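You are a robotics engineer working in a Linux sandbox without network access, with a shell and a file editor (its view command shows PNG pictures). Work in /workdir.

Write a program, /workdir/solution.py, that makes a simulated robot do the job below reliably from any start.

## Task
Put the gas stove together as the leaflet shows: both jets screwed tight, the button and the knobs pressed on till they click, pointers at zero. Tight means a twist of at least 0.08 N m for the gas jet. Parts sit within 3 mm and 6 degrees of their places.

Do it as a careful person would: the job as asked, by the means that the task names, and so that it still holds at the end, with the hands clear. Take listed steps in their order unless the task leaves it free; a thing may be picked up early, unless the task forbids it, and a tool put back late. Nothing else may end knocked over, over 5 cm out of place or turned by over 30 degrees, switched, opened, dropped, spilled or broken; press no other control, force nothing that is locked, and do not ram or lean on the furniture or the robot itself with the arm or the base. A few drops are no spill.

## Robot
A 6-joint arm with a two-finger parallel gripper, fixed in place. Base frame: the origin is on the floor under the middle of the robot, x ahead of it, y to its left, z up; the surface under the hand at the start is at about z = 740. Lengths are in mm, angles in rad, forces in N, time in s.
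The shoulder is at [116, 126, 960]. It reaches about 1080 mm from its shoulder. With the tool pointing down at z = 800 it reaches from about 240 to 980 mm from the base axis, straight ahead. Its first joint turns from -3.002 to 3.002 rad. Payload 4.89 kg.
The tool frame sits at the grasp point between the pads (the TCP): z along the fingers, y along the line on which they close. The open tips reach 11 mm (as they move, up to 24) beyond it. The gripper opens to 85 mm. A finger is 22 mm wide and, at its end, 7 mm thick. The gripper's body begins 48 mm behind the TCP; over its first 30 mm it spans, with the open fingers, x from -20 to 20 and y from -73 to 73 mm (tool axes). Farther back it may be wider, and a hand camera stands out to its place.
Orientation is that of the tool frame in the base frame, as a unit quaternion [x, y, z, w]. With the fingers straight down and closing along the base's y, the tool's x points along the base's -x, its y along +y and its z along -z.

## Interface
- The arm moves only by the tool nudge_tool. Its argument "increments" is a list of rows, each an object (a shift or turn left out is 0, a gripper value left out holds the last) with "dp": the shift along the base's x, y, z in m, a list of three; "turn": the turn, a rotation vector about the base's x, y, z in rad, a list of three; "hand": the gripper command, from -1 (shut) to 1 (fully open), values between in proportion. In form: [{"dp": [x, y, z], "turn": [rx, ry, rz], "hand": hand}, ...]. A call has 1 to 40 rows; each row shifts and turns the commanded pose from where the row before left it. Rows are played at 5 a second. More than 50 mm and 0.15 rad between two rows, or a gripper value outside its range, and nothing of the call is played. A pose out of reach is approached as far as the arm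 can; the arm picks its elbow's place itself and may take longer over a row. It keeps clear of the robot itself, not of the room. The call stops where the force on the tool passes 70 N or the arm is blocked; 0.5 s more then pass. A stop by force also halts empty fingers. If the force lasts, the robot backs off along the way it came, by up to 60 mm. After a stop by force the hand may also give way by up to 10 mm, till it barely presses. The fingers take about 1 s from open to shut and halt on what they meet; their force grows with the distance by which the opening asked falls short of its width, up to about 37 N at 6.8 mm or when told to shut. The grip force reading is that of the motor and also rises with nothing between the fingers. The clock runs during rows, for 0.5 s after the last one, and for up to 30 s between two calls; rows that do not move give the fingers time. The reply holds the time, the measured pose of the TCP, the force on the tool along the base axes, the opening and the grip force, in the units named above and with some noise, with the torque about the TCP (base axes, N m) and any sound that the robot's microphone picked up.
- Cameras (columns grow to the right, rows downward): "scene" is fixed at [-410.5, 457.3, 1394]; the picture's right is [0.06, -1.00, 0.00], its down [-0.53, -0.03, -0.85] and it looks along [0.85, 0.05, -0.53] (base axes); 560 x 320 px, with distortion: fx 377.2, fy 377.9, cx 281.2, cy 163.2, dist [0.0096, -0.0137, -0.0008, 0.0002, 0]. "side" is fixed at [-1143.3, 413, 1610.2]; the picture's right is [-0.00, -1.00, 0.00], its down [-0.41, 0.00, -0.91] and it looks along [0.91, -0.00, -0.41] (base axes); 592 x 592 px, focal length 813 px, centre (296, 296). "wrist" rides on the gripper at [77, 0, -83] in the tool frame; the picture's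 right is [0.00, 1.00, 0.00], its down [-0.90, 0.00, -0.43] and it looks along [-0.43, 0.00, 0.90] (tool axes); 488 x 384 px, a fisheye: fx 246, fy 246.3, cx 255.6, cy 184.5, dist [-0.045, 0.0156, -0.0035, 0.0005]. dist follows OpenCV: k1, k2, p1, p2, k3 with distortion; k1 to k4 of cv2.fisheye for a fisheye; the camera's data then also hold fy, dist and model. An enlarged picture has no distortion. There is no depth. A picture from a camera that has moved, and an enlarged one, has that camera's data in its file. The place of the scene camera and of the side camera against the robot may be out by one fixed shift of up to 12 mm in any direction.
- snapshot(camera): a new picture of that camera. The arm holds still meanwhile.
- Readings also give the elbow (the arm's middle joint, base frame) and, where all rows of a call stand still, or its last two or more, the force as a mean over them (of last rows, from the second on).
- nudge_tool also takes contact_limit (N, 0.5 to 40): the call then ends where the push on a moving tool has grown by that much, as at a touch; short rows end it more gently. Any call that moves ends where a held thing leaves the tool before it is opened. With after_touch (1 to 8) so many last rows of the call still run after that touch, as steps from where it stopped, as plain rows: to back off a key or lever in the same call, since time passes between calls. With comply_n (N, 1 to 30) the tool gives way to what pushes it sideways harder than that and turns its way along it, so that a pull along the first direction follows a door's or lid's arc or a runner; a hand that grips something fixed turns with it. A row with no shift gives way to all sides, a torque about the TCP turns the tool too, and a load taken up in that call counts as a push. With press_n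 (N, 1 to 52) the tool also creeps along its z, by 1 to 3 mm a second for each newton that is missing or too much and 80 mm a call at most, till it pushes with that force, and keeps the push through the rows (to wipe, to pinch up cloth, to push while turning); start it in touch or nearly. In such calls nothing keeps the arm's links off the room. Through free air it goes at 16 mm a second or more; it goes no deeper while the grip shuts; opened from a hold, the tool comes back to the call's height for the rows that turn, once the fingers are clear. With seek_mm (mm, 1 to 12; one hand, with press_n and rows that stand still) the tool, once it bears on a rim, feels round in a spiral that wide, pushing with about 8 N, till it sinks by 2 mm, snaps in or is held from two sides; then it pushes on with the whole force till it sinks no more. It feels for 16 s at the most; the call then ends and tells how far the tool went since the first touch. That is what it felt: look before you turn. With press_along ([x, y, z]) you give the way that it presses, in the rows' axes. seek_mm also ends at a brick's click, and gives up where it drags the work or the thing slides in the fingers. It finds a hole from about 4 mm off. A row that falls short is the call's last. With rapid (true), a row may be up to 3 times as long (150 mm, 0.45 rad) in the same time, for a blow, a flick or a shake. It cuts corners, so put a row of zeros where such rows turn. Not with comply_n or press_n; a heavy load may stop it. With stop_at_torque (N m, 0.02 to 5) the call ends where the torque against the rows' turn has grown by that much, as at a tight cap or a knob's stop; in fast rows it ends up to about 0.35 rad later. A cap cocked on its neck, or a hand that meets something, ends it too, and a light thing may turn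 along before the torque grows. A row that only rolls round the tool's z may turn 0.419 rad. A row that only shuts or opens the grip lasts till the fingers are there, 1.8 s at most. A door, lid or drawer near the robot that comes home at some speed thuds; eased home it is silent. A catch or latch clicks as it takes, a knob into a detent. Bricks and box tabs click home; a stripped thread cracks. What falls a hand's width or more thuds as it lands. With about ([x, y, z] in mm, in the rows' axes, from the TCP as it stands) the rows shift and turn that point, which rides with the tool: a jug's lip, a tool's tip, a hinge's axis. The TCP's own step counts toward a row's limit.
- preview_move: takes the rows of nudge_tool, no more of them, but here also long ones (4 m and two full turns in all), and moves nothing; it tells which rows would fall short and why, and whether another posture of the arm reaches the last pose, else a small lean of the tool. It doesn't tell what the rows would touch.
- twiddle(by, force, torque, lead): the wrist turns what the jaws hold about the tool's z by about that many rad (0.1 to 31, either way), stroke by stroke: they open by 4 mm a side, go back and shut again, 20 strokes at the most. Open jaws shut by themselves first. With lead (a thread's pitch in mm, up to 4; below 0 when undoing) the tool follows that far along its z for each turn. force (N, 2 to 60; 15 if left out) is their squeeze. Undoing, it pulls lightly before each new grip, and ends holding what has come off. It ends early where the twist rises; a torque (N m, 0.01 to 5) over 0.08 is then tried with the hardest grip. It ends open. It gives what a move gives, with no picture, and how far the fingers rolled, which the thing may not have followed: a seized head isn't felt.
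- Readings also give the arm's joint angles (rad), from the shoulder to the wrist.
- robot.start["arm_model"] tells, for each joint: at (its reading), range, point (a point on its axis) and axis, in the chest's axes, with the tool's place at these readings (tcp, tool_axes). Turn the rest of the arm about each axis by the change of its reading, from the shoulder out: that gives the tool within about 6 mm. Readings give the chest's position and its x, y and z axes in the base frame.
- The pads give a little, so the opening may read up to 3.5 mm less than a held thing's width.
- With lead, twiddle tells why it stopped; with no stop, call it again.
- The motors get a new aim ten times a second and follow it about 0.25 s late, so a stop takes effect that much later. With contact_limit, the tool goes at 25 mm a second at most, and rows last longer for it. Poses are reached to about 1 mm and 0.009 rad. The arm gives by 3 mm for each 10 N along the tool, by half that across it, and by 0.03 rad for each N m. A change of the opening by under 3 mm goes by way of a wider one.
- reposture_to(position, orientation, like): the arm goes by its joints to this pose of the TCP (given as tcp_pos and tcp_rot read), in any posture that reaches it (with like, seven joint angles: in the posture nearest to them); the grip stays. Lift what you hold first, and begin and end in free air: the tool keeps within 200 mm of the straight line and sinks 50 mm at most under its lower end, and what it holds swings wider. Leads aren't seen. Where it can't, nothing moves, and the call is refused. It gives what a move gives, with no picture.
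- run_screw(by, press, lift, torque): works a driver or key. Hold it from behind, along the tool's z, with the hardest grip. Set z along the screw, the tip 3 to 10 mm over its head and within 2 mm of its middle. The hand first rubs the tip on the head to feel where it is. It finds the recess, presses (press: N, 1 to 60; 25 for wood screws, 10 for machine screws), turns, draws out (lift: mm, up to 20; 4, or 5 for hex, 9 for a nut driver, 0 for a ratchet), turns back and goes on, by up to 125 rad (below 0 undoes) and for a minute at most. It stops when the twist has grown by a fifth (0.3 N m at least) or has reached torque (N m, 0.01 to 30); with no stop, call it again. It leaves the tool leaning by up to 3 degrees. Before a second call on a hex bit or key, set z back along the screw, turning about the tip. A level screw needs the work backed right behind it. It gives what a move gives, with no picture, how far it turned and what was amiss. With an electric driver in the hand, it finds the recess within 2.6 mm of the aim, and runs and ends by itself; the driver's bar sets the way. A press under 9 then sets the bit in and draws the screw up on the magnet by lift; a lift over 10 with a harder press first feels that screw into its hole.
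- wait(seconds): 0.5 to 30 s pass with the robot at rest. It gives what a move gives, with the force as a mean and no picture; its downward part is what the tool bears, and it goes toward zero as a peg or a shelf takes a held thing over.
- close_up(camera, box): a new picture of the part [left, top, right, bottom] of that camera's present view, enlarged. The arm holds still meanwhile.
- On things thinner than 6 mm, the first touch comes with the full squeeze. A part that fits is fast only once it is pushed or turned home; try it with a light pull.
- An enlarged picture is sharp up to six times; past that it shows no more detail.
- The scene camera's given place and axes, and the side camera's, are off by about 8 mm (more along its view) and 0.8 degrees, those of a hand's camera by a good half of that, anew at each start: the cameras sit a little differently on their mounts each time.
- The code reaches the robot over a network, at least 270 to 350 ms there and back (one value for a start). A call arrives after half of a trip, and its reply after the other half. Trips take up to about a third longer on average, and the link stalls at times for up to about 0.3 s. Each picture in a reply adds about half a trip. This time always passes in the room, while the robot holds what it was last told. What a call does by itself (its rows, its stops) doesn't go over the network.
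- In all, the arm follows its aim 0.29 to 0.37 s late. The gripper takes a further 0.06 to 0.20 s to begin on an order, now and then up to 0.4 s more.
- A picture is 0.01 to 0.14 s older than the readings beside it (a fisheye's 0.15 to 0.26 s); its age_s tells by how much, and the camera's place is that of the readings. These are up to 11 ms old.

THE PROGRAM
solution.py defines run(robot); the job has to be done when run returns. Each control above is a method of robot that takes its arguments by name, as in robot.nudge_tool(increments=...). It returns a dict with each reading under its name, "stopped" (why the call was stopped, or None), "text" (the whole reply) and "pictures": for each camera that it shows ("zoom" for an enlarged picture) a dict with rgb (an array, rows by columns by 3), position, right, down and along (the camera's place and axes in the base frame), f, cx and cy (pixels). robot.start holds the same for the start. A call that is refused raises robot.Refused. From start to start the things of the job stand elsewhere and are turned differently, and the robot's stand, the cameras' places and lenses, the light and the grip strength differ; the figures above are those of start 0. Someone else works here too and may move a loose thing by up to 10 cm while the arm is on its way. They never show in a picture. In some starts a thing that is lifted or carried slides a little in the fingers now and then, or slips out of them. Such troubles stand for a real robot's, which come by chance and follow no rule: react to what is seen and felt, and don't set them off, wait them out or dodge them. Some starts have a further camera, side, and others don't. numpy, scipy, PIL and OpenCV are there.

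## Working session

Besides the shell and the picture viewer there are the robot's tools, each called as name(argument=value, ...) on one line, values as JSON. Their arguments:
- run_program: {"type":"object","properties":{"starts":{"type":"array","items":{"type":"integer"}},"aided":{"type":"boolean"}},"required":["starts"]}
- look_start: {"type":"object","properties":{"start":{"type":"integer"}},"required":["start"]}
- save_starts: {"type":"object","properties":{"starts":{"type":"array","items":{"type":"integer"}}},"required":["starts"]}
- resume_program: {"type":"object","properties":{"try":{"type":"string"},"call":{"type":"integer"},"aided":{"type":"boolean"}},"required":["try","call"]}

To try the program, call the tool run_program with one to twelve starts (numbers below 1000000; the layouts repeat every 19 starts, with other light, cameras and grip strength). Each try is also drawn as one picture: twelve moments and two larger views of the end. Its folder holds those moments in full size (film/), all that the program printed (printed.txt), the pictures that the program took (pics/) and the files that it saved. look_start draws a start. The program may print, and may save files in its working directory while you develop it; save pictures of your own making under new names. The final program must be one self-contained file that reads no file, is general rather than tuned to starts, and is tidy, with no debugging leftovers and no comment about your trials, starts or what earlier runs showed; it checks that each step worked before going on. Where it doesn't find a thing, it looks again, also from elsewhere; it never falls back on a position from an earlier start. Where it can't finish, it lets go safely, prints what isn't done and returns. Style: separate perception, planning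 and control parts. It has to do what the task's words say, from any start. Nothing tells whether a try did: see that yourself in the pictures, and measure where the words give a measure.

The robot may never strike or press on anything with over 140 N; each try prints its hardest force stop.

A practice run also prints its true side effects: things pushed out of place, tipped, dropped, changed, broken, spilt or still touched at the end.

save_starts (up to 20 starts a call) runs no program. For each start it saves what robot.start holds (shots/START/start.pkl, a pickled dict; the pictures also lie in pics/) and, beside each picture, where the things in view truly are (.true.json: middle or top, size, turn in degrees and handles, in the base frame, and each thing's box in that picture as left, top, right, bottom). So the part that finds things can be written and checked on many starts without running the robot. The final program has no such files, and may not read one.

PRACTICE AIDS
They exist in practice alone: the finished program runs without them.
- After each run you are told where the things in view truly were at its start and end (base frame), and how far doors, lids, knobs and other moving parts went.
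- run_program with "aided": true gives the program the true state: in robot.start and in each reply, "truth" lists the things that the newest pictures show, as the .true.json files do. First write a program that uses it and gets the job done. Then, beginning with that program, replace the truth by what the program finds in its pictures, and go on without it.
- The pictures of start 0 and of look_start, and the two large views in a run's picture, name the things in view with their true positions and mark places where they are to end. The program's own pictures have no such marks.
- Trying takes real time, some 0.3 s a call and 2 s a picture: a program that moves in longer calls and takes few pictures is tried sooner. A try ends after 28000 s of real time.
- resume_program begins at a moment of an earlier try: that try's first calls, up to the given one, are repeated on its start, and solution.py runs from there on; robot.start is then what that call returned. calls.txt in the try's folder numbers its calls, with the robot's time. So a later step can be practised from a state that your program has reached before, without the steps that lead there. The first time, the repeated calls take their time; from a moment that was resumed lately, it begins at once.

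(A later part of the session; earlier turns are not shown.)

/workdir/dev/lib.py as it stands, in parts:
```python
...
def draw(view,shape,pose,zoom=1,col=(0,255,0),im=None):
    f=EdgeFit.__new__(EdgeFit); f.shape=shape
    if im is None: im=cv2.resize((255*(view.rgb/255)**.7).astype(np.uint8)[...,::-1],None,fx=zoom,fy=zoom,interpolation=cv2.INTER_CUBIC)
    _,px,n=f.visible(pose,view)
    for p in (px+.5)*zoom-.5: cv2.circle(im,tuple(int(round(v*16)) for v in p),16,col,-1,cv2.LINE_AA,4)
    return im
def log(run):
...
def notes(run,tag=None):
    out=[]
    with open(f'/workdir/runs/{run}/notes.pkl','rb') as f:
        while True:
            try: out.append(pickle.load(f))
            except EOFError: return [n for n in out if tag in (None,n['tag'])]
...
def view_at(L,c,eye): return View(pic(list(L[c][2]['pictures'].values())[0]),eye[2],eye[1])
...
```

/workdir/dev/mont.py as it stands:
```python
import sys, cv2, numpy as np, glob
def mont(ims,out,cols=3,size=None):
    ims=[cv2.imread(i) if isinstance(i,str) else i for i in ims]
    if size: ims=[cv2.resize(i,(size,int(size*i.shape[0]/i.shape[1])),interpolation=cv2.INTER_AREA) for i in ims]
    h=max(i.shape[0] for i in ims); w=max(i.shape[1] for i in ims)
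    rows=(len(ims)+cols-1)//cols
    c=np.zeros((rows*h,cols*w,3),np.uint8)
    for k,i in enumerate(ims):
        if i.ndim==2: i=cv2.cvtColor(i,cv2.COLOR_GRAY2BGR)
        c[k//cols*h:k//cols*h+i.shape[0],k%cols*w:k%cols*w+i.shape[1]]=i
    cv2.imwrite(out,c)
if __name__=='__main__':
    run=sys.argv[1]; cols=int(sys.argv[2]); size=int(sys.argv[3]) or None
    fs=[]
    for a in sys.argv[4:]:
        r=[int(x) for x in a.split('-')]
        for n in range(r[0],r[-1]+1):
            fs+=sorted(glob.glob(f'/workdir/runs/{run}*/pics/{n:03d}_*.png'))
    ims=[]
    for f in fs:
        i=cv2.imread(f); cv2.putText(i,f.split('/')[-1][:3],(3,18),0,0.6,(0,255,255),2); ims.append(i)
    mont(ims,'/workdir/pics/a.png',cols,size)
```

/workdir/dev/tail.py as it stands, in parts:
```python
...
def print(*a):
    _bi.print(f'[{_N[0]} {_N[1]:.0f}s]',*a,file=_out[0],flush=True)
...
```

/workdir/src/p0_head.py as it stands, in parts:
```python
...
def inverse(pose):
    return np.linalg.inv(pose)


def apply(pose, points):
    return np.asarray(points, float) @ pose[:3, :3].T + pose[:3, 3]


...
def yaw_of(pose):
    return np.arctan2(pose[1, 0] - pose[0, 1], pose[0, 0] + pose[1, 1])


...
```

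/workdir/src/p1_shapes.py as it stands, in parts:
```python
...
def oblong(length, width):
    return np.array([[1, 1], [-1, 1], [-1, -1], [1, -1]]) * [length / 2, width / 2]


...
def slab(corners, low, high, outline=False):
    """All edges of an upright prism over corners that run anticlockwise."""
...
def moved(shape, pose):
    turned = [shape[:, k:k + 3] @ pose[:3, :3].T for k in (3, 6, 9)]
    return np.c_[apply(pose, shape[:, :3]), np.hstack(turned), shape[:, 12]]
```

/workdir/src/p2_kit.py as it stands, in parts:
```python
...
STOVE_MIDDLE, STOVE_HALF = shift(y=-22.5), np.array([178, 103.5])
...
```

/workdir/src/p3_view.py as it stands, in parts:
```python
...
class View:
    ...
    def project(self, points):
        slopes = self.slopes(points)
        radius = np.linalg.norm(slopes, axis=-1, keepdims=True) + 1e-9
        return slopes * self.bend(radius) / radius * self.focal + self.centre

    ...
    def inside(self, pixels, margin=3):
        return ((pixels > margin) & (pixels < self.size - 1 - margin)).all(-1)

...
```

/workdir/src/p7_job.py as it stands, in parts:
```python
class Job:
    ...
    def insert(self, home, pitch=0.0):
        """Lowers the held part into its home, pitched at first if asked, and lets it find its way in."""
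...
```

```bash
cd /workdir; cat dev/tail.py dev/x_chaos.py dev/c1.py dev/lib.py dev/ed.py dev/build.sh dev/sh2.sh; ls dev runs/019*
```

```text
# ---- practice only: logs every call
import pickle as _pk, time as _tm, traceback as _tb, builtins as _bi
_N=[0,0.0]
class _Log:
    def __init__(s, robot):
        s._r=robot; s._f=open('log.pkl','wb'); s.start=robot.start; s.Refused=robot.Refused; s._put('start',{},robot.start)
    def _put(s,name,k,r):
        q=dict(r); q['pictures']={c:{a:b for a,b in p.items() if a!='rgb'} for c,p in r.get('pictures',{}).items()}
        _pk.dump((name,k,q),s._f); s._f.flush(); _N[1]=r.get('time',_N[1])
    def __getattr__(s,name):
        def f(**k):
            r=getattr(s._r,name)(**k); _N[0]+=1; s._put(name,k,r)
            if r.get('pictures'): _P.append(_N[0]); _truth[0]=r.get('truth')
            if r.get('stopped') or 'heard' in r or name=='twiddle' or 'press_n' in k:
                print('     ',name,{a:b for a,b in k.items() if a not in('increments','press_along')},'z',r['tcp_pos'][2],'F',r['wrist_force'],'w',r['width'],'|',(r.get('stopped') or '')[:70],'|',r.get('heard',''))
            return r
        return f
_out=[None]
def print(*a):
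    _bi.print(f'[{_N[0]} {_N[1]:.0f}s]',*a,file=_out[0],flush=True)
def _s(v):
    if isinstance(v,Kind): return v.name
    if isinstance(v,Part): return f'{v.kind.name}@{_s(v.pose)}'
    if isinstance(v,np.ndarray) and v.shape==(4,4):
        u=v if v[2,2]>0 else v@DOWN
        return '(%.1f %.1f %.1f y%.1f t%.1f)'%(*v[:3,3],np.degrees(yaw_of(u)),np.degrees(tilt_of(u)))
    if isinstance(v,np.ndarray) and v.shape==(3,): return '%.0f,%.0f'%tuple(v[:2])
    if isinstance(v,(float,np.floating)): return '%.2f'%v
    if isinstance(v,(tuple,list)) and len(v)<20: return '['+' '.join(filter(None,map(_s,v)))+']'
    if isinstance(v,(bool,int,str,np.bool_,type(None))): return str(v)
    return ''
def _trace(owner,name,args=True,extra=None,before=False):
    g=globals(); f=getattr(owner,name,None) if owner else g.get(name)
    if f is None: return
    def w(*a,**k):
        if before: print('==',name,' '.join(filter(None,map(_s,a))))
        r=f(*a,**k)
        if not before: print(' ',name,' '.join(filter(None,map(_s,a))) if args else '','->',_s(r),extra(*a) if extra else '')
        return r
    setattr(owner,name,w) if owner else g.__setitem__(name,w)
_trace(Job,'mount',before=True); _trace(Job,'overview',before=True)
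_trace(Job,'take_stock',False,lambda j,*a:'%d parts, strays %s'%(len(j.world.loose),_s([p for p in j.world.loose if p.stray]))); _trace(Job,'study_stove',False,lambda j,*a:_s(j.world.stove)+' err '+_s(j.eye.error))
_trace(Job,'take',False,lambda j,*a:'w %.1f tool %s'%(j.arm.width,_s(j.arm.pose)))
_trace(Job,'insert',False,lambda j,h,*a:'feet '+str(j.feet(h).round(1).tolist()[:1+(j.part.kind in BARS)]))
_trace(Job,'set_down',before=True); _trace(Job,'is_home',False)
_trace(World,'odd_spots',False)
_truth=[None]
def _tr(kind,at):
    ts=[t for t in _truth[0] or [] if kind.name in t['name']]
    if not ts: return 'no truth'
    t=min(ts,key=lambda t:np.linalg.norm(np.array(t['centre'])-at)); return 'TRUE d%s t%s'%((at-t['centre']).round().astype(int).tolist(),t.get('tilt'))
_ff=fit_fallen
def fit_fallen(kind,views,places,guess,vac):
    t=_tm.process_time(); p,q=_ff(kind,views,places,guess,vac); m=kind.middle(p)
    print('  fallen',kind.name,'near',places.mean(0).round().astype(int).tolist(),'->',m.round().astype(int).tolist(),'t%.0f q%.2f'%(np.degrees(tilt_of(p)),q),_tr(kind,m),'%.0fs'%(_tm.process_time()-t))
    _note('fallen',kind=kind.name,spot=places.mean(0),guess=guess,pose=p,q=q,truth=_truth[0],calls=_P[-3:],world=_pw[0]()); return p,q
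_pw=[None]; _P=[]
_ji=Job.__init__
def _init(j,r):
    _ji(j,r); w=j.world
    _pw[0]=lambda:dict(table=w.table,stove=w.stove,leaflet=w.leaflet,rims=w.rims,racks=w.racks,seated=[(k.name,p) for k,p in w.seated],loose=[(p.kind.name,p.pose,p.stray) for p in w.loose],eye=(j.eye.mount,j.eye.bias,j.eye.error))
Job.__init__=_init
for _n in ('seat','click'): _trace(Job,_n,False,lambda j,h,*a:'over %.1f'%j.height_over(h))
for _n in ('fit_held','fit_seated','fit_lean','fit_standing'): _trace(None,_n)
_nf=[None]
def _note(tag,**k):
    if _nf[0] is None: _nf[0]=open('notes.pkl','wb')
    _pk.dump(dict(tag=tag,call=_N[0],**k),_nf[0]); _nf[0].flush()
def _noting(owner,name,data):
    f=getattr(owner,name,None)
    if f is None: return
    def w(j,*a,**k):
        r=f(j,*a,**k); _note(name,**data(j,*a)); return r
    setattr(owner,name,w)
_noting(Job,'view_of_held',lambda j:dict(kind=j.part.kind.name,tool=j.arm.pose,held=j.held,width=j.arm.width))
_noting(Job,'take_stock',lambda j,*a:dict(eye=(j.eye.mount,j.eye.bias,j.eye.error),stove=j.world.stove,specks=j.specks,leaflet=j.world.leaflet,rims=j.world.rims,loose=[(p.kind.name,p.pose) for p in j.world.loose],seated=len(j.world.seated)))
_noting(Job,'mount',lambda j,k,p:dict(kind=k.name,home=j.world.home(k,p)))
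_al=Arm.align
def _align(a):
    g=a.aim; n=_N[0]; m0=inverse(g)@a.pose; _al(a); m=inverse(g)@a.pose
    _note('align',n=_N[0]-n,before=m0,after=m)
Arm.align=_align
_run=run
def run(robot):
    _out[0]=open('out.txt','w')
    try: _run(_Log(robot))
    except Exception: print(_tb.format_exc()); _bi.print('CRASH')

# ---- practice only: lets parts fall on purpose
_C=dict(step=None,done=set())
_travel=Job.travel; _mount=Job.mount
def _cm(j,kind,place):
    _C['step']=len(j.world.seated)
    if _C['step']>=_LAST: raise KeyboardInterrupt
    _mount(j,kind,place)
def _ct(j,goal):
    a=j.arm; n=_C['step']
    if j.part is None or n in _C['done'] or not _DROP(n,j.part.kind): return _travel(j,goal)
    _C['done'].add(n); rng=np.random.default_rng([_SEED,n,int(abs(j.robot.start['tcp_pos'][0]*10))])
    way=j.world.route(a.aim,goal,j.width,part_balls(j.part.kind,j.held))
    poses=[p for x,y in zip([a.aim,*way],way) for p in a.stretch(x,y,47)]+[way[-1]]*3
    k=int(rng.uniform()*(len(poses)-1)); seq=poses[:k+2]; print('DROP row',k,'of',len(poses))
    if k>30: a.play(seq[:k-30]); seq=seq[k-30:]; k=30
    rows=[dict(dp=list((y-x)[:3,3]/1000),turn=list(rotvec(y@inverse(x)))) for x,y in zip([a.aim,*seq],seq)]
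    rows[k]['hand']=min(1,(j.width+14)/42.5-1)
    a.read(j.robot.nudge_tool(increments=rows+[{}]*2)); a.aim=a.pose; a.opening=j.width+14
    raise Setback('the part has been dropped %d'%n)
Job.travel=_ct; Job.mount=_cm
_jr=Job.run
def _cr(j):
    try: _jr(j)
    except KeyboardInterrupt: j.withdraw()
Job.run=_cr
STEPS[:]=[STEPS[k] for k in (0,2,4,6,8,10,12,14,15,1,3,5,7,9,11,13,16)]
_LAST=9; _SEED=1
_DROP=lambda n,kind: True
import sys,pickle,json,time,glob,os; sys.path[:0]=['/workdir/dev','/workdir']
for f in sorted(glob.glob('/workdir/src/p*.py')): exec(compile(open(f).read(),f,'exec'))
from mont import mont
np.set_printoptions(suppress=True,linewidth=200)
def draw(view,shape,pose,zoom=1,col=(0,255,0),im=None):
    f=EdgeFit.__new__(EdgeFit); f.shape=shape
    if im is None: im=cv2.resize((255*(view.rgb/255)**.7).astype(np.uint8)[...,::-1],None,fx=zoom,fy=zoom,interpolation=cv2.INTER_CUBIC)
    _,px,n=f.visible(pose,view)
    for p in (px+.5)*zoom-.5: cv2.circle(im,tuple(int(round(v*16)) for v in p),16,col,-1,cv2.LINE_AA,4)
    return im
def log(run):
    d=glob.glob(f'/workdir/runs/{run}')[0]; out=[]
    with open(d+'/log.pkl','rb') as f:
        while True:
            try: out.append(pickle.load(f))
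            except EOFError: break
    files={}
    for j in sorted(glob.glob(d+'/pics/*.json')):
        if 'true' not in j: files.setdefault(j.split('_')[-1][:-5],[]).append(j[:-5]+'.png')
    n={c:0 for c in files}
    for name,k,r in out:
        for c,p in r.get('pictures',{}).items():
            p['file']=files[c][n[c]] if n[c]<len(files[c]) else None; n[c]+=1
    return out
def pic(p):
    p=dict(p); p['rgb']=cv2.imread(p['file'])[...,::-1].copy(); return p

def notes(run,tag=None):
    out=[]
    with open(f'/workdir/runs/{run}/notes.pkl','rb') as f:
        while True:
            try: out.append(pickle.load(f))
            except EOFError: return [n for n in out if tag in (None,n['tag'])]
KINDS={k.name:k for k,_ in STEPS}
def eye_of(run):
    n=notes(run,'take_stock')
    if n: return n[0]['eye']
    st=run.split('start')[1]
    return state_of(st)['eye']
def state_of(st):
    f=sorted(glob.glob(f'/workdir/dev/cache_st_*_start{st}.pkl'))
    return pickle.load(open(f[-1],'rb')) if f else notes(f'016_start{st}','take_stock')[0]
def view_at(L,c,eye): return View(pic(list(L[c][2]['pictures'].values())[0]),eye[2],eye[1])
def held_pairs(run):
    L=log(run); eye=eye_of(run); out=[]; first=None
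    for n in notes(run,'view_of_held'):
        n['view']=view_at(L,n['call'],eye); n['truth']=L[n['call']][2].get('truth'); n['kind']=KINDS[n['kind']]
        if 'hand' in L[n['call']-1][1].get('increments',[{}])[0] and L[n['call']-1][1]['increments'][0]['hand']==-1: first=n
        else: out.append((first,n))
    return out
def world_from(n,run):
    L=log(run); w=n['world']; W=World(Reach(L[0][2]),w['table'],w['stove'],w['leaflet'],w['rims'],w['racks'],[Part(KINDS[k],p,True,s) for k,p,s in w['loose']],[(KINDS[k],p) for k,p in w['seated']])
    return W,[view_at(L,c,w['eye']) for c in n['calls']]
def paint(kind,views,pose):
    f=SolidFit(kind,views); ims=[]
    for v in views:
        im=(255*(v.rgb/255)**.7).astype(np.uint8)[...,::-1].copy()
        for p in f.visible(pose,v)[1]: cv2.circle(im,tuple(int(round(x*16)) for x in p),20,(0,255,0),-1,cv2.LINE_AA,4)
        ims.append(im)
    return ims
def sub(f,a,b):
    f='/workdir/src/'+f if not f.startswith(('/','dev')) else f
    s=open(f).read(); assert s.count(a)>=1,(f,a); open(f,'w').write(s.replace(a,b))
def between(f,a,b,new):
    f='/workdir/src/'+f
    s=open(f).read(); i=s.index(a); j=s.index(b,i) if b else len(s); open(f,'w').write(s[:i]+new+s[j:])
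#!/bin/sh
# build.sh [extra files]: joins the sources into solution.py
cd /workdir; cat src/p*.py "$@" > solution.py; python3 -c "import ast;ast.parse(open('solution.py').read())"; wc -l solution.py
#!/bin/sh
# sh2.sh RUN from to width: short log
dev/sh.sh $1 "$2" "$3" 400 | grep -v -e "contact_limit" -e press_n -e twiddle -e fit_standing -e "== overview" -e "insert" -e "been dropped" -e "== set_down" | sed -e 's/ [0-9]*s\]/]/' -e 's/fit_held \([a-z ]*\) (.*) (\(.*\)) ->/held (\2) ->/' -e 's/fit_seated.*->/seated/' -e 's/\(== mount [a-z ]*\).*/\1/' -e 's/pan //;s/flame //;s/burner //' -e 's/  */ /g'| cut -c1-${4:-150}
dev:
base.py
build.sh
c1.py
cache_012_start0.pkl
cache_012_start12.pkl
cache_012_start13.pkl
cache_012_start17.pkl
cache_012_start3.pkl
cache_013_start0.pkl
cache_013_start1.pkl
cache_013_start16.pkl
cache_013_start17.pkl
cache_st_012_start12.pkl
cache_st_012_start13.pkl
cache_st_012_start3.pkl
cache_st_013_start0.pkl
cache_st_013_start1.pkl
cache_st_013_start16.pkl
cache_st_013_start17.pkl
cal0.py
cal010.pkl
calls.py
e1.py
e2.py
e3.py
e4.py
e5.py
e6.py
e7.py
e8.py
ed.py
ev.py
geo.py
held.py
lib.py
m1.py
m2.py
m3.py
m4.py
m5.py
m6.py
mkstate.py
mont.py
only_survey.py
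pv.py
sh.sh
sh2.sh
slide.py
state.py
t_cal.py
t_fall.py
t_follow.py
t_hb.py
t_marks.py
t_odd.py
t_sur.py
t_sur0.py
tail.py
v1.py
v2.py
x004.npy
x_bars.py
x_chaos.py
x_exp1.py
x_exp2.py
x_smoke.py
x_stats.py

runs/019_start0:
calls.txt
film
film.png
log.pkl
notes.pkl
out.txt
pics
printed.txt
solution.py

runs/019_start11:
calls.txt
film
film.png
log.pkl
notes.pkl
out.txt
pics
printed.txt
solution.py
```

```bash
cd /workdir; cp -r src src_bak2; grep -n "pan bar" runs/019_start0/out.txt | cut -c1-190 | head -70; echo; grep -n "pan bar" runs/019_start11/out.txt | cut -c1-190 | head -50
```

```text
8:[48 98s]   fit_standing lower pan bar [] (289.3 796.7 745.7 y51.1 t0.0) 12 -> [(285.7 799.0 745.7 y50.1 t0.0) 0.82] 
9:[48 98s]   fit_standing lower pan bar [] (834.2 278.2 745.7 y42.1 t0.0) 12 -> [(836.7 278.0 745.7 y41.9 t0.0) 0.84] 
10:[48 98s]   fit_standing lower pan bar [] (864.6 249.0 745.7 y42.1 t0.0) 12 -> [(863.5 248.3 745.7 y41.9 t0.0) 0.78] 
11:[48 98s]   fit_standing lower pan bar [] (258.7 821.6 745.7 y51.1 t0.0) 12 -> [(254.9 824.7 745.7 y49.9 t0.0) 0.63] 
33:[108 297s]   fit_standing lower pan bar [] (289.3 796.7 745.7 y51.1 t0.0) 12 -> [(285.7 798.8 745.7 y50.1 t0.0) 0.83] 
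34:[108 297s]   fit_standing lower pan bar [] (834.2 278.2 745.7 y42.1 t0.0) 12 -> [(836.9 278.0 745.7 y42.0 t0.0) 0.84] 
35:[108 297s]   fit_standing lower pan bar [] (864.6 249.0 745.7 y42.1 t0.0) 12 -> [(863.7 248.3 745.7 y42.0 t0.0) 0.78] 
36:[108 297s]   fit_standing lower pan bar [] (258.7 821.6 745.7 y51.1 t0.0) 12 -> [(254.9 824.5 745.7 y49.9 t0.0) 0.62] 
60:[177 581s]   fit_standing lower pan bar [] (289.3 796.7 745.7 y51.1 t0.0) 12 -> [(285.8 799.0 745.7 y50.0 t0.0) 0.83] 
61:[177 581s]   fit_standing lower pan bar [] (834.2 278.2 745.7 y42.1 t0.0) 12 -> [(836.9 277.8 745.7 y42.0 t0.0) 0.83] 
62:[177 581s]   fit_standing lower pan bar [] (864.6 249.0 745.7 y42.1 t0.0) 12 -> [(863.7 248.1 745.7 y42.1 t0.0) 0.78] 
63:[177 581s]   fit_standing lower pan bar [] (258.7 821.6 745.7 y51.1 t0.0) 12 -> [(255.1 824.7 745.7 y49.9 t0.0) 0.62] 
86:[245 785s]   fit_standing lower pan bar [] (289.3 796.7 745.7 y51.1 t0.0) 12 -> [(285.9 798.7 745.7 y50.1 t0.0) 0.82] 
87:[245 785s]   fit_standing lower pan bar [] (834.2 278.2 745.7 y42.1 t0.0) 12 -> [(836.8 277.9 745.7 y41.9 t0.0) 0.83] 
88:[245 785s]   fit_standing lower pan bar [] (864.6 249.0 745.7 y42.1 t0.0) 12 -> [(863.5 248.3 745.7 y42.0 t0.0) 0.78] 
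89:[245 785s]   fit_standing lower pan bar [] (258.7 821.6 745.7 y51.1 t0.0) 12 -> [(255.1 824.4 745.7 y49.9 t0.0) 0.62] 
97:[285 898s]   fit_standing lower pan bar [] (289.3 796.7 745.7 y51.1 t0.0) 12 -> [(286.0 799.1 745.7 y50.0 t0.0) 0.82] 
98:[285 898s]   fit_standing lower pan bar [] (834.2 278.2 745.7 y42.1 t0.0) 12 -> [(836.7 278.0 745.7 y42.0 t0.0) 0.83] 
99:[285 898s]   fit_standing lower pan bar [] (864.6 249.0 745.7 y42.1 t0.0) 12 -> [(863.5 248.4 745.7 y42.1 t0.0) 0.78] 
100:[285 898s]   fit_standing lower pan bar [] (258.7 821.6 745.7 y51.1 t0.0) 12 -> [(255.2 824.8 745.7 y49.9 t0.0) 0.62] 
121:[354 1094s]   fit_standing lower pan bar [] (289.3 796.7 745.7 y51.1 t0.0) 12 -> [(285.8 799.0 745.7 y50.1 t0.0) 0.82] 
122:[354 1094s]   fit_standing lower pan bar [] (834.2 278.2 745.7 y42.1 t0.0) 12 -> [(836.8 277.8 745.7 y41.9 t0.0) 0.83] 
123:[354 1094s]   fit_standing lower pan bar [] (864.6 249.0 745.7 y42.1 t0.0) 12 -> [(863.6 248.1 745.7 y42.0 t0.0) 0.78] 
124:[354 1094s]   fit_standing lower pan bar [] (258.7 821.6 745.7 y51.1 t0.0) 12 -> [(255.1 824.7 745.7 y49.9 t0.0) 0.62] 
138:[392 1234s] == mount lower pan bar (-90.0 0.0 0.0 y45.0 t0.0)
139:[394 1241s]   fit_standing lower pan bar [] (286.1 799.0 745.7 y50.2 t0.0) 10 -> [(285.9 799.4 745.7 y50.0 t0.0) 0.89] 
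144:[424 1301s]   fit_standing lower pan bar [] (834.2 278.2 745.7 y42.1 t0.0) 12 -> [(836.8 277.9 745.7 y41.9 t0.0) 0.83] 
145:[424 1301s]   fit_standing lower pan bar [] (864.6 249.0 745.7 y42.1 t0.0) 12 -> [(863.5 248.2 745.7 y42.0 t0.0) 0.78] 
146:[424 1301s]   fit_standing lower pan bar [] (258.7 821.6 745.7 y51.1 t0.0) 12 -> [(260.1 821.3 745.7 y50.9 t0.0) 0.73] 
149:[432 1337s]   fallen lower pan bar near [468, 477, 824] -> [460, 486, 788] t89 q0.80 TRUE d[0, 0, -1] t90 63s
150:[432 1337s] == mount lower pan bar (-90.0 0.0 0.0 y45.0 t0.0)
151:[441 1391s]   fallen lower pan bar near [461, 486, 824] -> [460, 486, 788] t89 q0.80 TRUE d[0, 0, -1] t90 59s
153:[455 1461s]   fit_held lower pan bar (405.1 511.3 895.1 y87.9 t63.6) (45.2 -70.7 49.9 y-90.0 t63.7) -> [(46.6 -69.8 51.9 y-89.9 t65.0) 0.72] 
159:[472 1509s]   fit_seated lower pan bar [] (475.2 550.8 785.7 y-1.8 t0.0) -> [(474.5 548.9 788.7 y-1.8 t1.2) 0.57] 
161:[472 1509s] the lower pan bar does not sit in its place
162:[473 1512s] == mount lower pan bar (-90.0 0.0 0.0 y45.0 t0.0)
163:[480 1535s]   fallen lower pan bar near [476, 552, 825] -> [475, 549, 833] t2 q0.61 TRUE d[0, 0, -1] t2 62s
165:[489 1589s]   fit_held lower pan bar (474.5 534.2 935.3 y-1.6 t0.2) (0.6 0.0 103.5 y180.0 t0.1) -> [(-8.0 0.0 109.1 y180.0 t5.6) 0.54] 
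171:[497 1606s]   fit_held lower pan bar (477.3 534.8 941.7 y-1.8 t5.6) (-8.0 0.0 109.1 y180.0 t5.6) -> [(-7.2 0.0 108.1 y180.0 t5.1) 0.53] 
174:[508 1643s]   fit_seated lower pan bar [] (475.2 550.8 785.7 y-1.8 t0.0) -> [(474.9 550.0 798.7 y-1.8 t0.2) 0.40] 
176:[508 1643s] the lower pan bar does not sit in its place
177:[509 1646s] == mount lower pan bar (-90.0 0.0 0.0 y45.0 t0.0)
178:[515 1668s]   fallen lower pan bar near [476, 552, 825] -> [475, 555, 833] t5 q0.64 TRUE d[0, 0, 0] t5 59s
180:[525 1722s]   fit_held lower pan bar (512.9 534.3 937.5 y-1.8 t0.3) (39.3 0.0 104.9 y0.0 t0.1) -> [(31.1 0.0 107.1 y0.0 t5.4) 0.54] 
186:[533 1739s]   fit_held lower pan bar (514.9 533.7 935.3 y-1.8 t5.5) (31.1 0.0 107.1 y0.0 t5.4) -> [(25.7 0.0 107.8 y0.0 t8.8) 0.59] 
192:[539 1755s] the lower pan bar does not go home
195:[544 1766s] == mount lower pan bar (-90.0 0.0 0.0 y45.0 t0.0)
196:[550 1787s]   fallen lower pan bar near [474, 555, 825] -> [471, 599, 801] t90 q0.72 TRUE d[0, 0, 0] t90 59s
198:[559 1840s]   fit_held lower pan bar (402.9 521.7 902.9 y88.0 t56.1) (49.7 -70.7 51.2 y-90.0 t56.2) -> [(49.2 -70.8 52.3 y-89.5 t56.2) 0.77] 
204:[566 1855s]   fit_held lower pan bar (403.2 521.5 901.5 y88.7 t56.1) (49.2 -70.8 52.3 y-89.5 t56.2) -> [(49.5 -70.8 52.6 y-89.3 t56.2) 0.78] 
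210:[571 1869s] the lower pan bar does not go home
213:[576 1885s] == mount lower pan bar (-90.0 0.0 0.0 y45.0 t0.0)
214:[582 1907s]   fallen lower pan bar near [472, 602, 821] -> [471, 600, 800] t90 q0.71 TRUE d[0, -1, -1] t90 54s
219:[600 1991s] == mount lower pan bar (-90.0 0.0 0.0 y45.0 t0.0)
220:[606 2015s]   fallen lower pan bar near [472, 603, 821] -> [472, 601, 800] t90 q0.74 TRUE d[1, 0, -1] t90 63s
222:[616 2070s]   fit_held lower pan bar (402.5 520.9 903.5 y87.9 t55.1) (49.1 -70.7 52.4 y-90.0 t55.3) -> [(48.8 -70.8 53.1 y-89.5 t55.6) 0.77] 
228:[624 2087s]   fit_held lower pan bar (403.5 520.8 901.2 y88.4 t55.0) (48.8 -70.8 53.1 y-89.5 t55.6) -> [(49.0 -70.9 53.6 y-89.4 t55.6) 0.77] 
234:[629 2101s] the lower pan bar does not go home
237:[635 2118s] == mount lower pan bar (-90.0 0.0 0.0 y45.0 t0.0)
238:[642 2142s]   fallen lower pan bar near [473, 603, 821] -> [472, 601, 800] t90 q0.73 TRUE d[0, -1, -1] t90 61s
243:[661 2228s] == mount lower pan bar (-90.0 0.0 0.0 y45.0 t0.0)
244:[667 2251s]   fallen lower pan bar near [473, 603, 821] -> [473, 601, 800] t90 q0.75 TRUE d[1, -1, -1] t90 59s
246:[676 2306s]   fit_held lower pan bar (403.1 520.9 902.1 y88.3 t55.6) (49.1 -70.7 52.1 y-90.0 t55.8) -> [(49.0 -70.8 53.0 y-89.5 t55.9) 0.77] 
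252:[684 2323s]   fit_held lower pan bar (404.3 520.5 901.6 y88.7 t55.4) (49.0 -70.8 53.0 y-89.5 t55.9) -> [(49.0 -70.6 53.2 y-89.5 t55.8) 0.77] 
258:[689 2336s] the lower pan bar does not go home
261:[695 2354s] == mount lower pan bar (-90.0 0.0 0.0 y45.0 t0.0)
262:[701 2375s]   fallen lower pan bar near [473, 603, 821] -> [471, 603, 793] t93 q0.71 TRUE d[0, 0, -1] t94 60s
267:[720 2460s] == mount lower pan bar (-90.0 0.0 0.0 y45.0 t0.0)
268:[726 2484s]   fallen lower pan bar near [471, 604, 821] -> [472, 603, 793] t93 q0.70 TRUE d[1, 0, -1] t94 53s
273:[743 2567s] == mount lower pan bar (-90.0 0.0 0.0 y45.0 t0.0)

8:[52 98s]   fit_standing lower pan bar [] (617.5 460.8 745.8 y-177.1 t0.0) 12 -> [(620.5 464.3 745.8 y-176.7 t0.0) 0.81] 
9:[52 98s]   fit_standing lower pan bar [] (651.8 -304.8 745.8 y-177.1 t0.0) 12 -> [(648.2 -308.3 745.8 y-174.9 t0.0) 0.82] 
10:[52 98s]   fit_standing lower pan bar [] (650.1 -347.2 745.8 y5.9 t0.0) 12 -> [(651.8 -348.0 745.8 y5.1 t0.0) 0.88] 
11:[52 98s]   fit_standing lower pan bar [] (616.4 499.9 745.8 y-177.1 t0.0) 12 -> [(618.2 504.3 745.8 y-176.6 t0.0) 0.53] 
32:[119 310s]   fit_standing lower pan bar [] (620.4 461.1 745.8 y-177.1 t0.0) 12 -> [(620.5 464.6 745.8 y-176.8 t0.0) 0.81] 
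33:[119 310s]   fit_standing lower pan bar [] (651.8 -304.8 745.8 y-177.1 t0.0) 12 -> [(648.3 -308.7 745.8 y-174.8 t0.0) 0.82] 
34:[119 310s]   fit_standing lower pan bar [] (650.1 -347.2 745.8 y5.9 t0.0) 12 -> [(652.0 -348.4 745.8 y5.0 t0.0) 0.88] 
35:[119 310s]   fit_standing lower pan bar [] (616.4 499.9 745.8 y-177.1 t0.0) 12 -> [(618.3 504.7 745.8 y-176.6 t0.0) 0.60] 
58:[195 592s]   fit_standing lower pan bar [] (620.4 461.1 745.8 y-177.1 t0.0) 12 -> [(620.7 464.7 745.8 y-176.8 t0.0) 0.81] 
59:[195 592s]   fit_standing lower pan bar [] (651.8 -304.8 745.8 y5.9 t0.0) 12 -> [(648.2 -308.4 745.8 y5.1 t0.0) 0.82] 
60:[195 592s]   fit_standing lower pan bar [] (616.4 499.9 745.8 y-177.1 t0.0) 12 -> [(618.3 504.8 745.8 y-176.6 t0.0) 0.59] 
61:[195 592s]   fit_standing lower pan bar [] (650.1 -347.2 745.8 y5.9 t0.0) 12 -> [(651.8 -348.2 745.8 y5.1 t0.0) 0.89] 
88:[286 860s]   fit_standing lower pan bar [] (617.5 460.8 745.8 y-177.1 t0.0) 12 -> [(620.5 464.5 745.8 y-176.7 t0.0) 0.80] 
89:[286 860s]   fit_standing lower pan bar [] (651.8 -304.8 745.8 y-177.1 t0.0) 12 -> [(648.4 -308.2 745.8 y-174.8 t0.0) 0.82] 
90:[286 860s]   fit_standing lower pan bar [] (650.1 -347.2 745.8 y5.9 t0.0) 12 -> [(651.9 -348.1 745.8 y5.2 t0.0) 0.87] 
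91:[286 860s]   fit_standing lower pan bar [] (616.4 499.9 745.8 y-177.1 t0.0) 12 -> [(618.2 504.6 745.8 y-176.5 t0.0) 0.60] 
97:[312 918s]   fit_standing lower pan bar [] (620.4 461.1 745.8 y-177.1 t0.0) 12 -> [(620.7 464.5 745.8 y-176.7 t0.0) 0.80] 
98:[312 918s]   fit_standing lower pan bar [] (651.8 -304.8 745.8 y-177.1 t0.0) 12 -> [(648.4 -308.3 745.8 y-174.8 t0.0) 0.84] 
99:[312 918s]   fit_standing lower pan bar [] (650.1 -347.2 745.8 y5.9 t0.0) 12 -> [(652.0 -348.2 745.8 y5.1 t0.0) 0.88] 
100:[312 918s]   fit_standing lower pan bar [] (616.4 499.9 745.8 y-177.1 t0.0) 12 -> [(618.4 504.5 745.8 y-176.6 t0.0) 0.52] 
126:[410 1204s]   fit_standing lower pan bar [] (620.4 461.1 745.8 y-177.1 t0.0) 12 -> [(620.4 464.5 745.8 y-176.8 t0.0) 0.80] 
127:[410 1204s]   fit_standing lower pan bar [] (651.8 -304.8 745.8 y-177.1 t0.0) 12 -> [(648.4 -308.6 745.8 y-174.8 t0.0) 0.83] 
128:[410 1204s]   fit_standing lower pan bar [] (650.1 -347.2 745.8 y5.9 t0.0) 12 -> [(652.1 -348.3 745.8 y5.1 t0.0) 0.88] 
129:[410 1204s]   fit_standing lower pan bar [] (616.4 499.9 745.8 y-177.1 t0.0) 12 -> [(618.2 504.7 745.8 y-176.5 t0.0) 0.59] 
143:[447 1331s] == mount lower pan bar (-90.0 0.0 0.0 y45.0 t0.0)
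144:[450 1339s]   fit_standing lower pan bar [] (620.4 464.3 745.8 y-176.8 t0.0) 10 -> [(620.9 465.2 745.8 y-176.5 t0.0) 0.89] 
150:[477 1392s]   fit_standing lower pan bar [] (651.8 -304.8 745.8 y-177.1 t0.0) 12 -> [(648.3 -308.6 745.8 y-174.9 t0.0) 0.83] 
151:[477 1392s]   fit_standing lower pan bar [] (616.4 499.9 745.8 y-177.1 t0.0) 12 -> [(618.3 498.7 745.8 y-176.5 t0.0) 0.71] 
152:[477 1392s]   fit_standing lower pan bar [] (650.1 -347.2 745.8 y5.9 t0.0) 12 -> [(651.8 -348.5 745.8 y5.1 t0.0) 0.88] 
155:[484 1426s]   fallen lower pan bar near [641, 146, 826] -> [631, 154, 833] t3 q0.72 TRUE d[0, 0, -1] t3 63s
156:[484 1426s] == mount lower pan bar (-90.0 0.0 0.0 y45.0 t0.0)
157:[490 1477s]   fallen lower pan bar near [631, 155, 826] -> [631, 154, 833] t3 q0.73 TRUE d[0, 0, -1] t3 61s
159:[503 1536s]   fit_held lower pan bar (612.8 174.1 940.7 y-43.7 t0.3) (-38.3 0.0 105.6 y0.0 t0.0) -> [(-38.0 0.0 105.8 y0.0 t0.2) 0.63] 
163:[518 1578s]   fit_seated lower pan bar [] (652.3 156.1 785.8 y-43.7 t0.0) -> [(652.1 155.9 785.4 y-43.7 t0.1) 0.81] 
165:[518 1578s] == mount upper pan bar (-90.0 0.0 0.0 y-45.0 t0.0)
166:[520 1584s]   fit_standing upper pan bar [] (618.2 504.4 745.8 y-176.7 t0.0) 10 -> [(618.7 505.1 745.8 y-176.6 t0.0) 0.72] 
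171:[547 1637s]   fit_standing lower pan bar [] (651.8 -304.8 745.8 y-177.1 t0.0) 12 -> [(648.2 -308.6 745.8 y-174.9 t0.0) 0.82] 
172:[547 1637s]   fit_standing lower pan bar [] (650.1 -347.2 745.8 y5.9 t0.0) 12 -> [(651.9 -348.4 745.8 y5.1 t0.0) 0.88] 
173:[547 1637s]   fit_standing lower pan bar [] (619.1 503.2 745.8 y-177.1 t0.0) 12 -> [(621.3 505.2 745.8 y-173.0 t0.0) 0.67] 
176:[556 1679s]   fallen upper pan bar near [620, 507, 800] -> [606, 541, 771] t150 q0.54 TRUE d[-14, 34, -23] t2 60s
177:[556 1679s] == mount upper pan bar (-90.0 0.0 0.0 y-45.0 t0.0)
178:[564 1734s]   fallen upper pan bar near [606, 540, 799] -> [672, 540, 764] t148 q0.48 TRUE d[52, 33, -30] t2 59s
179:[564 1734s] the upper pan bar is not where it was seen
181:[588 1802s]   fit_standing lower pan bar [] (651.8 -304.8 745.8 y-177.1 t0.0) 12 -> [(648.1 -308.3 745.8 y-174.8 t0.0) 0.82] 
182:[588 1802s]   fit_standing lower pan bar [] (653.1 -346.9 745.8 y5.9 t0.0) 12 -> [(651.7 -348.1 745.8 y5.1 t0.0) 0.88] 
183:[588 1802s]   fit_standing lower pan bar [] (619.1 503.2 745.8 y-177.1 t0.0) 12 -> [(621.7 504.7 745.8 y-172.3 t0.0) 0.70] 
184:[588 1802s]   take_stock  -> None 11 parts, strays [upper pan bar@(621.7 504.7 745.8 y-172.3 t0.0)]
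185:[597 1838s]   fallen upper pan bar near [622, 505, 800] -> [620, 507, 784] t2 q0.57 TRUE d[0, 0, -10] t2 61s
187:[610 1905s]   fit_held upper pan bar (704.3 188.5 947.1 y46.3 t27.7) (-2.6 0.0 115.2 y-0.0 t27.9) -> [(-2.6 0.0 120.7 y-0.0 t27.9) 0.07] 
194:[623 1926s]   fit_held upper pan bar (700.5 184.5 938.8 y46.5 t27.7) (-2.6 0.0 120.7 y-0.0 t27.9) -> [(-2.6 0.0 120.7 y-0.0 t27.9) 0.02] 
```

```bash
cd /workdir; sed -n '186,230p' runs/019_start11/out.txt | cut -c1-210; python3 - <<'E'
import sys; sys.path.insert(0,'dev')
from lib import *
L=log('019_start11')
for t in L[1][2].get('truth') or L[0][2]['truth']:
    if 'stove' in t['name'] or 'rack' in t['name']: print(t)
E
```

```text
[606 1893s]   take  -> None w 6.1 tool (568.5 506.8 878.6 y-175.9 t27.5)
[610 1905s]   fit_held upper pan bar (704.3 188.5 947.1 y46.3 t27.7) (-2.6 0.0 115.2 y-0.0 t27.9) -> [(-2.6 0.0 120.7 y-0.0 t27.9) 0.07] 
[611 1905s]   fit_lean (652.3 156.1 785.8 y136.3 t0.0) -> [-8,-8 0.40] 
[617 1917s]       nudge_tool {'contact_limit': 3} z 928.8 F [0.6, 0.9, -1.8] w 2.8 | stopped in row 4: the force on the tool changed by as much as was aske | 
[618 1920s]       nudge_tool {'press_n': 4, 'comply_n': 1} z 927.3 F [0.6, 0.5, 1.5] w 2.8 |  | 
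[618 1920s]   insert  -> None feet [[-74.6, 1.2, 17.1], [72.0, 0.8, 37.4]]
[619 1922s]       nudge_tool {'press_n': 8, 'comply_n': 1} z 926.5 F [0.7, 0.7, 4.4] w 2.8 |  | 
[619 1922s]   seat  -> False over 36.5
[623 1926s]   fit_held upper pan bar (700.5 184.5 938.8 y46.5 t27.7) (-2.6 0.0 120.7 y-0.0 t27.9) -> [(-2.6 0.0 120.7 y-0.0 t27.9) 0.02] 
[624 1926s]   fit_lean (652.3 156.1 785.8 y136.3 t0.0) -> [-5,-5 0.44] 
[627 1934s]       nudge_tool {'contact_limit': 3} z 923.6 F [0.8, 0.4, -2.2] w 2.2 | stopped in row 4: the force on the tool changed by as much as was aske | 
[628 1937s]       nudge_tool {'press_n': 4, 'comply_n': 1} z 922.9 F [2.2, 1.6, -0.3] w 2.2 |  | 
[628 1937s]   insert  -> None feet [[-74.3, 1.1, 18.9], [73.2, 1.1, 31.3]]
[629 1939s]       nudge_tool {'press_n': 8, 'comply_n': 1} z 921.0 F [2.1, 1.3, 3.6] w 2.2 |  | 
[629 1939s]   seat  -> False over 28.9
[629 1939s] the upper pan bar does not go home
[630 1941s] == overview 
[652 1975s]   fit_standing lower pan bar [] (651.8 -304.8 745.8 y-177.1 t0.0) 12 -> [(648.5 -308.3 745.8 y-174.9 t0.0) 0.82] 
[652 1975s]   fit_standing lower pan bar [] (650.1 -347.2 745.8 y5.9 t0.0) 12 -> [(652.1 -348.2 745.8 y5.2 t0.0) 0.88] 
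[652 1975s]   take_stock  -> None 10 parts, strays []
[652 1975s]   odd_spots  -> [[0.99 808,376] [0.63 747,302] [0.54 884,435] [0.38 845,288] [0.05 637,133] [0.03 673,44] [0.02 734,119] [0.02 558,187]] 
[660 2014s]   fallen upper pan bar near [811, 371, 803] -> [807, 388, 767] t121 q0.67 TRUE d[-1, 0, 1] t120 61s
[660 2014s] == mount upper pan bar (-90.0 0.0 0.0 y-45.0 t0.0)
[668 2066s]   fallen upper pan bar near [810, 383, 799] -> [808, 388, 766] t121 q0.68 TRUE d[0, 0, 0] t120 60s
[675 2114s]   take  -> None w 12.0 tool (769.5 326.1 824.0 y-36.9 t26.0)
[676 2121s]       nudge_tool {} z 979.8 F [-0.5, -0.3, -2.0] w 12.0 |  | thud
[676 2121s] a move ended early: out of reach
[677 2123s] a move ended early: out of reach
[678 2124s] a move ended early: out of reach
[679 2125s] a move ended early: out of reach
[680 2126s] a move ended early: out of reach
[681 2128s] a move ended early: out of reach
[682 2129s] a move ended early: out of reach
[683 2130s] a move ended early: out of reach
[684 2131s] a move ended early: out of reach
[685 2132s] a move ended early: out of reach
[685 2132s] not done: upper pan bar, button, knob, drip dish, gas jet, mixer tube, small flame crown, small burner cap, lower pan bar, upper pan bar, knob
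{'name': 'gas stove body', 'centre': [641.0, 66.0, 775.0], 'size': [360.0, 227.0, 70.0], 'yaw': -89.0, 'tilt': 0, 'foot_top_z': [740.0, 810.0]}
{'name': 'stove knob', 'centre': [619.0, 350.0, 753.0], 'size': [32.0, 31.0, 26.0], 'yaw': -78.0, 'tilt': 0, 'foot_top_z': [740.0, 766.0]}
```

```bash
cd /workdir; python3 - <<'E'
import sys; sys.path.insert(0,'dev')
from lib import *
run='019_start11'
L=log(run); n=notes(run,'take_stock')[0]; st=n['stove']; eye=n['eye']
print(st[:3,3],np.degrees(yaw_of(st)), apply(inverse(st),[641,66,775]))
ims=[]
box=moved(slab(oblong(356,207),-46,0),STOVE_MIDDLE)
for c in range(1,52):
    if L[c][2].get('pictures') and L[c][0]=='close_up':
        v=view_at(L,c,eye); px=v.project(apply(st,[0,-22,0]))
        if v.inside(px,30): ims.append((c,draw(v,box,st)))
print([ (c,i.shape) for c,i in ims])
cv2.imwrite('pics/a.png',mont([i for c,i in ims[:3]]+[i for c,i in ims[-3:]],3,520))
print(L[675][2]['tcp_pos'],L[676][2]['text'][:600]); print(L[677][2]['text'][:500])
E
```

```text
[654.36572857  66.1491467  785.80830129] -88.710662611399 [ -0.15163711 -13.36570055 -10.80830129]
[(17, (488, 488, 3)), (49, (488, 488, 3))]Traceback (most recent call last):
  File "<stdin>", line 13, in <module>
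  File "/workdir/dev/mont.py", line 11, in mont
    cv2.imwrite(out,c)
    ~~~~~~~~~~~^^^^^^^
cv2.error: OpenCV(4.12.0) :-1: error: (-5:Bad argument) in function 'imwrite'
> Overload resolution failed:
>  - Expected 'filename' to be a str or path-like object
>  - Expected 'filename' to be a str or path-like object
```

```bash
cd /workdir; cat dev/mont.py; python3 - <<'E'
import sys; sys.path.insert(0,'dev')
from lib import *
run='019_start11'
L=log(run); n=notes(run,'take_stock')[0]; st=n['stove']; eye=n['eye']
ims=[]
box=moved(slab(oblong(356,207),-46,0),STOVE_MIDDLE)
for c in range(1,52):
    if L[c][2].get('pictures'):
        v=view_at(L,c,eye); px=v.project(apply(st,[0,-22,0]))
        if v.inside(px,30): ims.append((c,L[c][0],draw(v,box,st,2 if L[c][0]!='close_up' else 1)))
print([ (c,k,i.shape) for c,k,i in ims])
mont([i for c,k,i in ims if k=='close_up'][:2]+[i for c,k,i in ims if k!='close_up'][:4],'pics/a.png',3,560)
print(L[675][2]['tcp_pos'],L[676][2]['text'][:600]); print(L[677][2]['text'][:500])
E
```

```text
import sys, cv2, numpy as np, glob
def mont(ims,out,cols=3,size=None):
    ims=[cv2.imread(i) if isinstance(i,str) else i for i in ims]
    if size: ims=[cv2.resize(i,(size,int(size*i.shape[0]/i.shape[1])),interpolation=cv2.INTER_AREA) for i in ims]
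    h=max(i.shape[0] for i in ims); w=max(i.shape[1] for i in ims)
    rows=(len(ims)+cols-1)//cols
    c=np.zeros((rows*h,cols*w,3),np.uint8)
    for k,i in enumerate(ims):
        if i.ndim==2: i=cv2.cvtColor(i,cv2.COLOR_GRAY2BGR)
        c[k//cols*h:k//cols*h+i.shape[0],k%cols*w:k%cols*w+i.shape[1]]=i
    cv2.imwrite(out,c)
if __name__=='__main__':
    run=sys.argv[1]; cols=int(sys.argv[2]); size=int(sys.argv[3]) or None
    fs=[]
    for a in sys.argv[4:]:
        r=[int(x) for x in a.split('-')]
        for n in range(r[0],r[-1]+1):
            fs+=sorted(glob.glob(f'/workdir/runs/{run}*/pics/{n:03d}_*.png'))
    ims=[]
    for f in fs:
        i=cv2.imread(f); cv2.putText(i,f.split('/')[-1][:3],(3,18),0,0.6,(0,255,255),2); ims.append(i)
    mont(ims,'/workdir/pics/a.png',cols,size)
[(3, 'snapshot', (768, 976, 3)), (6, 'snapshot', (768, 976, 3)), (9, 'snapshot', (768, 976, 3)), (13, 'snapshot', (768, 976, 3)), (17, 'close_up', (488, 488, 3)), (34, 'snapshot', (768, 976, 3)), (37, 'snapshot', (768, 976, 3)), (41, 'snapshot', (768, 976, 3)), (45, 'snapshot', (768, 976, 3)), (49, 'close_up', (488, 488, 3))]
[769.5, 326.1, 824.0] time: 2121.3
tcp_pos: [602.6, 108.9, 979.8]
tcp_rot: [0.253, 0.635, -0.273, 0.676]
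wrist_force: [-0.5, -0.3, -2.0]
wrist_torque: [-0.05, 0.1, 0.0]
width: 12.0
finger_force: 36.3
joint angles: [0.347, 0.866, 0.0, 1.937, 4.519, 2.676, -0.133]
elbow: [361.5, 115.7, 1234.5]
out of reach, approached as far as the arm can: row 24 (row 24: the arm would meet the robot's body; short by 4.0 mm and 0.035 rad)
joints allow a turn about the tool's z of: [0.0, -1.745]
chest position: [-0.1, -0.1, 959.9]
chest axes: [[1.0, 0.0, -0.0001], [0.0, 1.0, 0.0], [0.0001, 0.0, 1.0]]
heard: thud
time: 2122.7
tcp_pos: [603.4, 109.6, 981.1]
tcp_rot: [0.253, 0.635, -0.273, 0.677]
wrist_force: [0.3, 0.9, -3.1]
wrist_torque: [-0.09, 0.15, 0.0]
width: 12.0
finger_force: 37.0
joint angles: [0.347, 0.866, 0.0, 1.932, 4.517, 2.677, -0.136]
elbow: [361.5, 115.7, 1234.5]
out of reach, approached as far as the arm can: row 2 (row 2: the arm would meet the robot's body; short by 10.0 mm and 0.0 rad)
joints allow a turn about the tool's z of: [0.0, -1.745]
chest position: [-0.2, -0.1, 959.9]
chest ax
```

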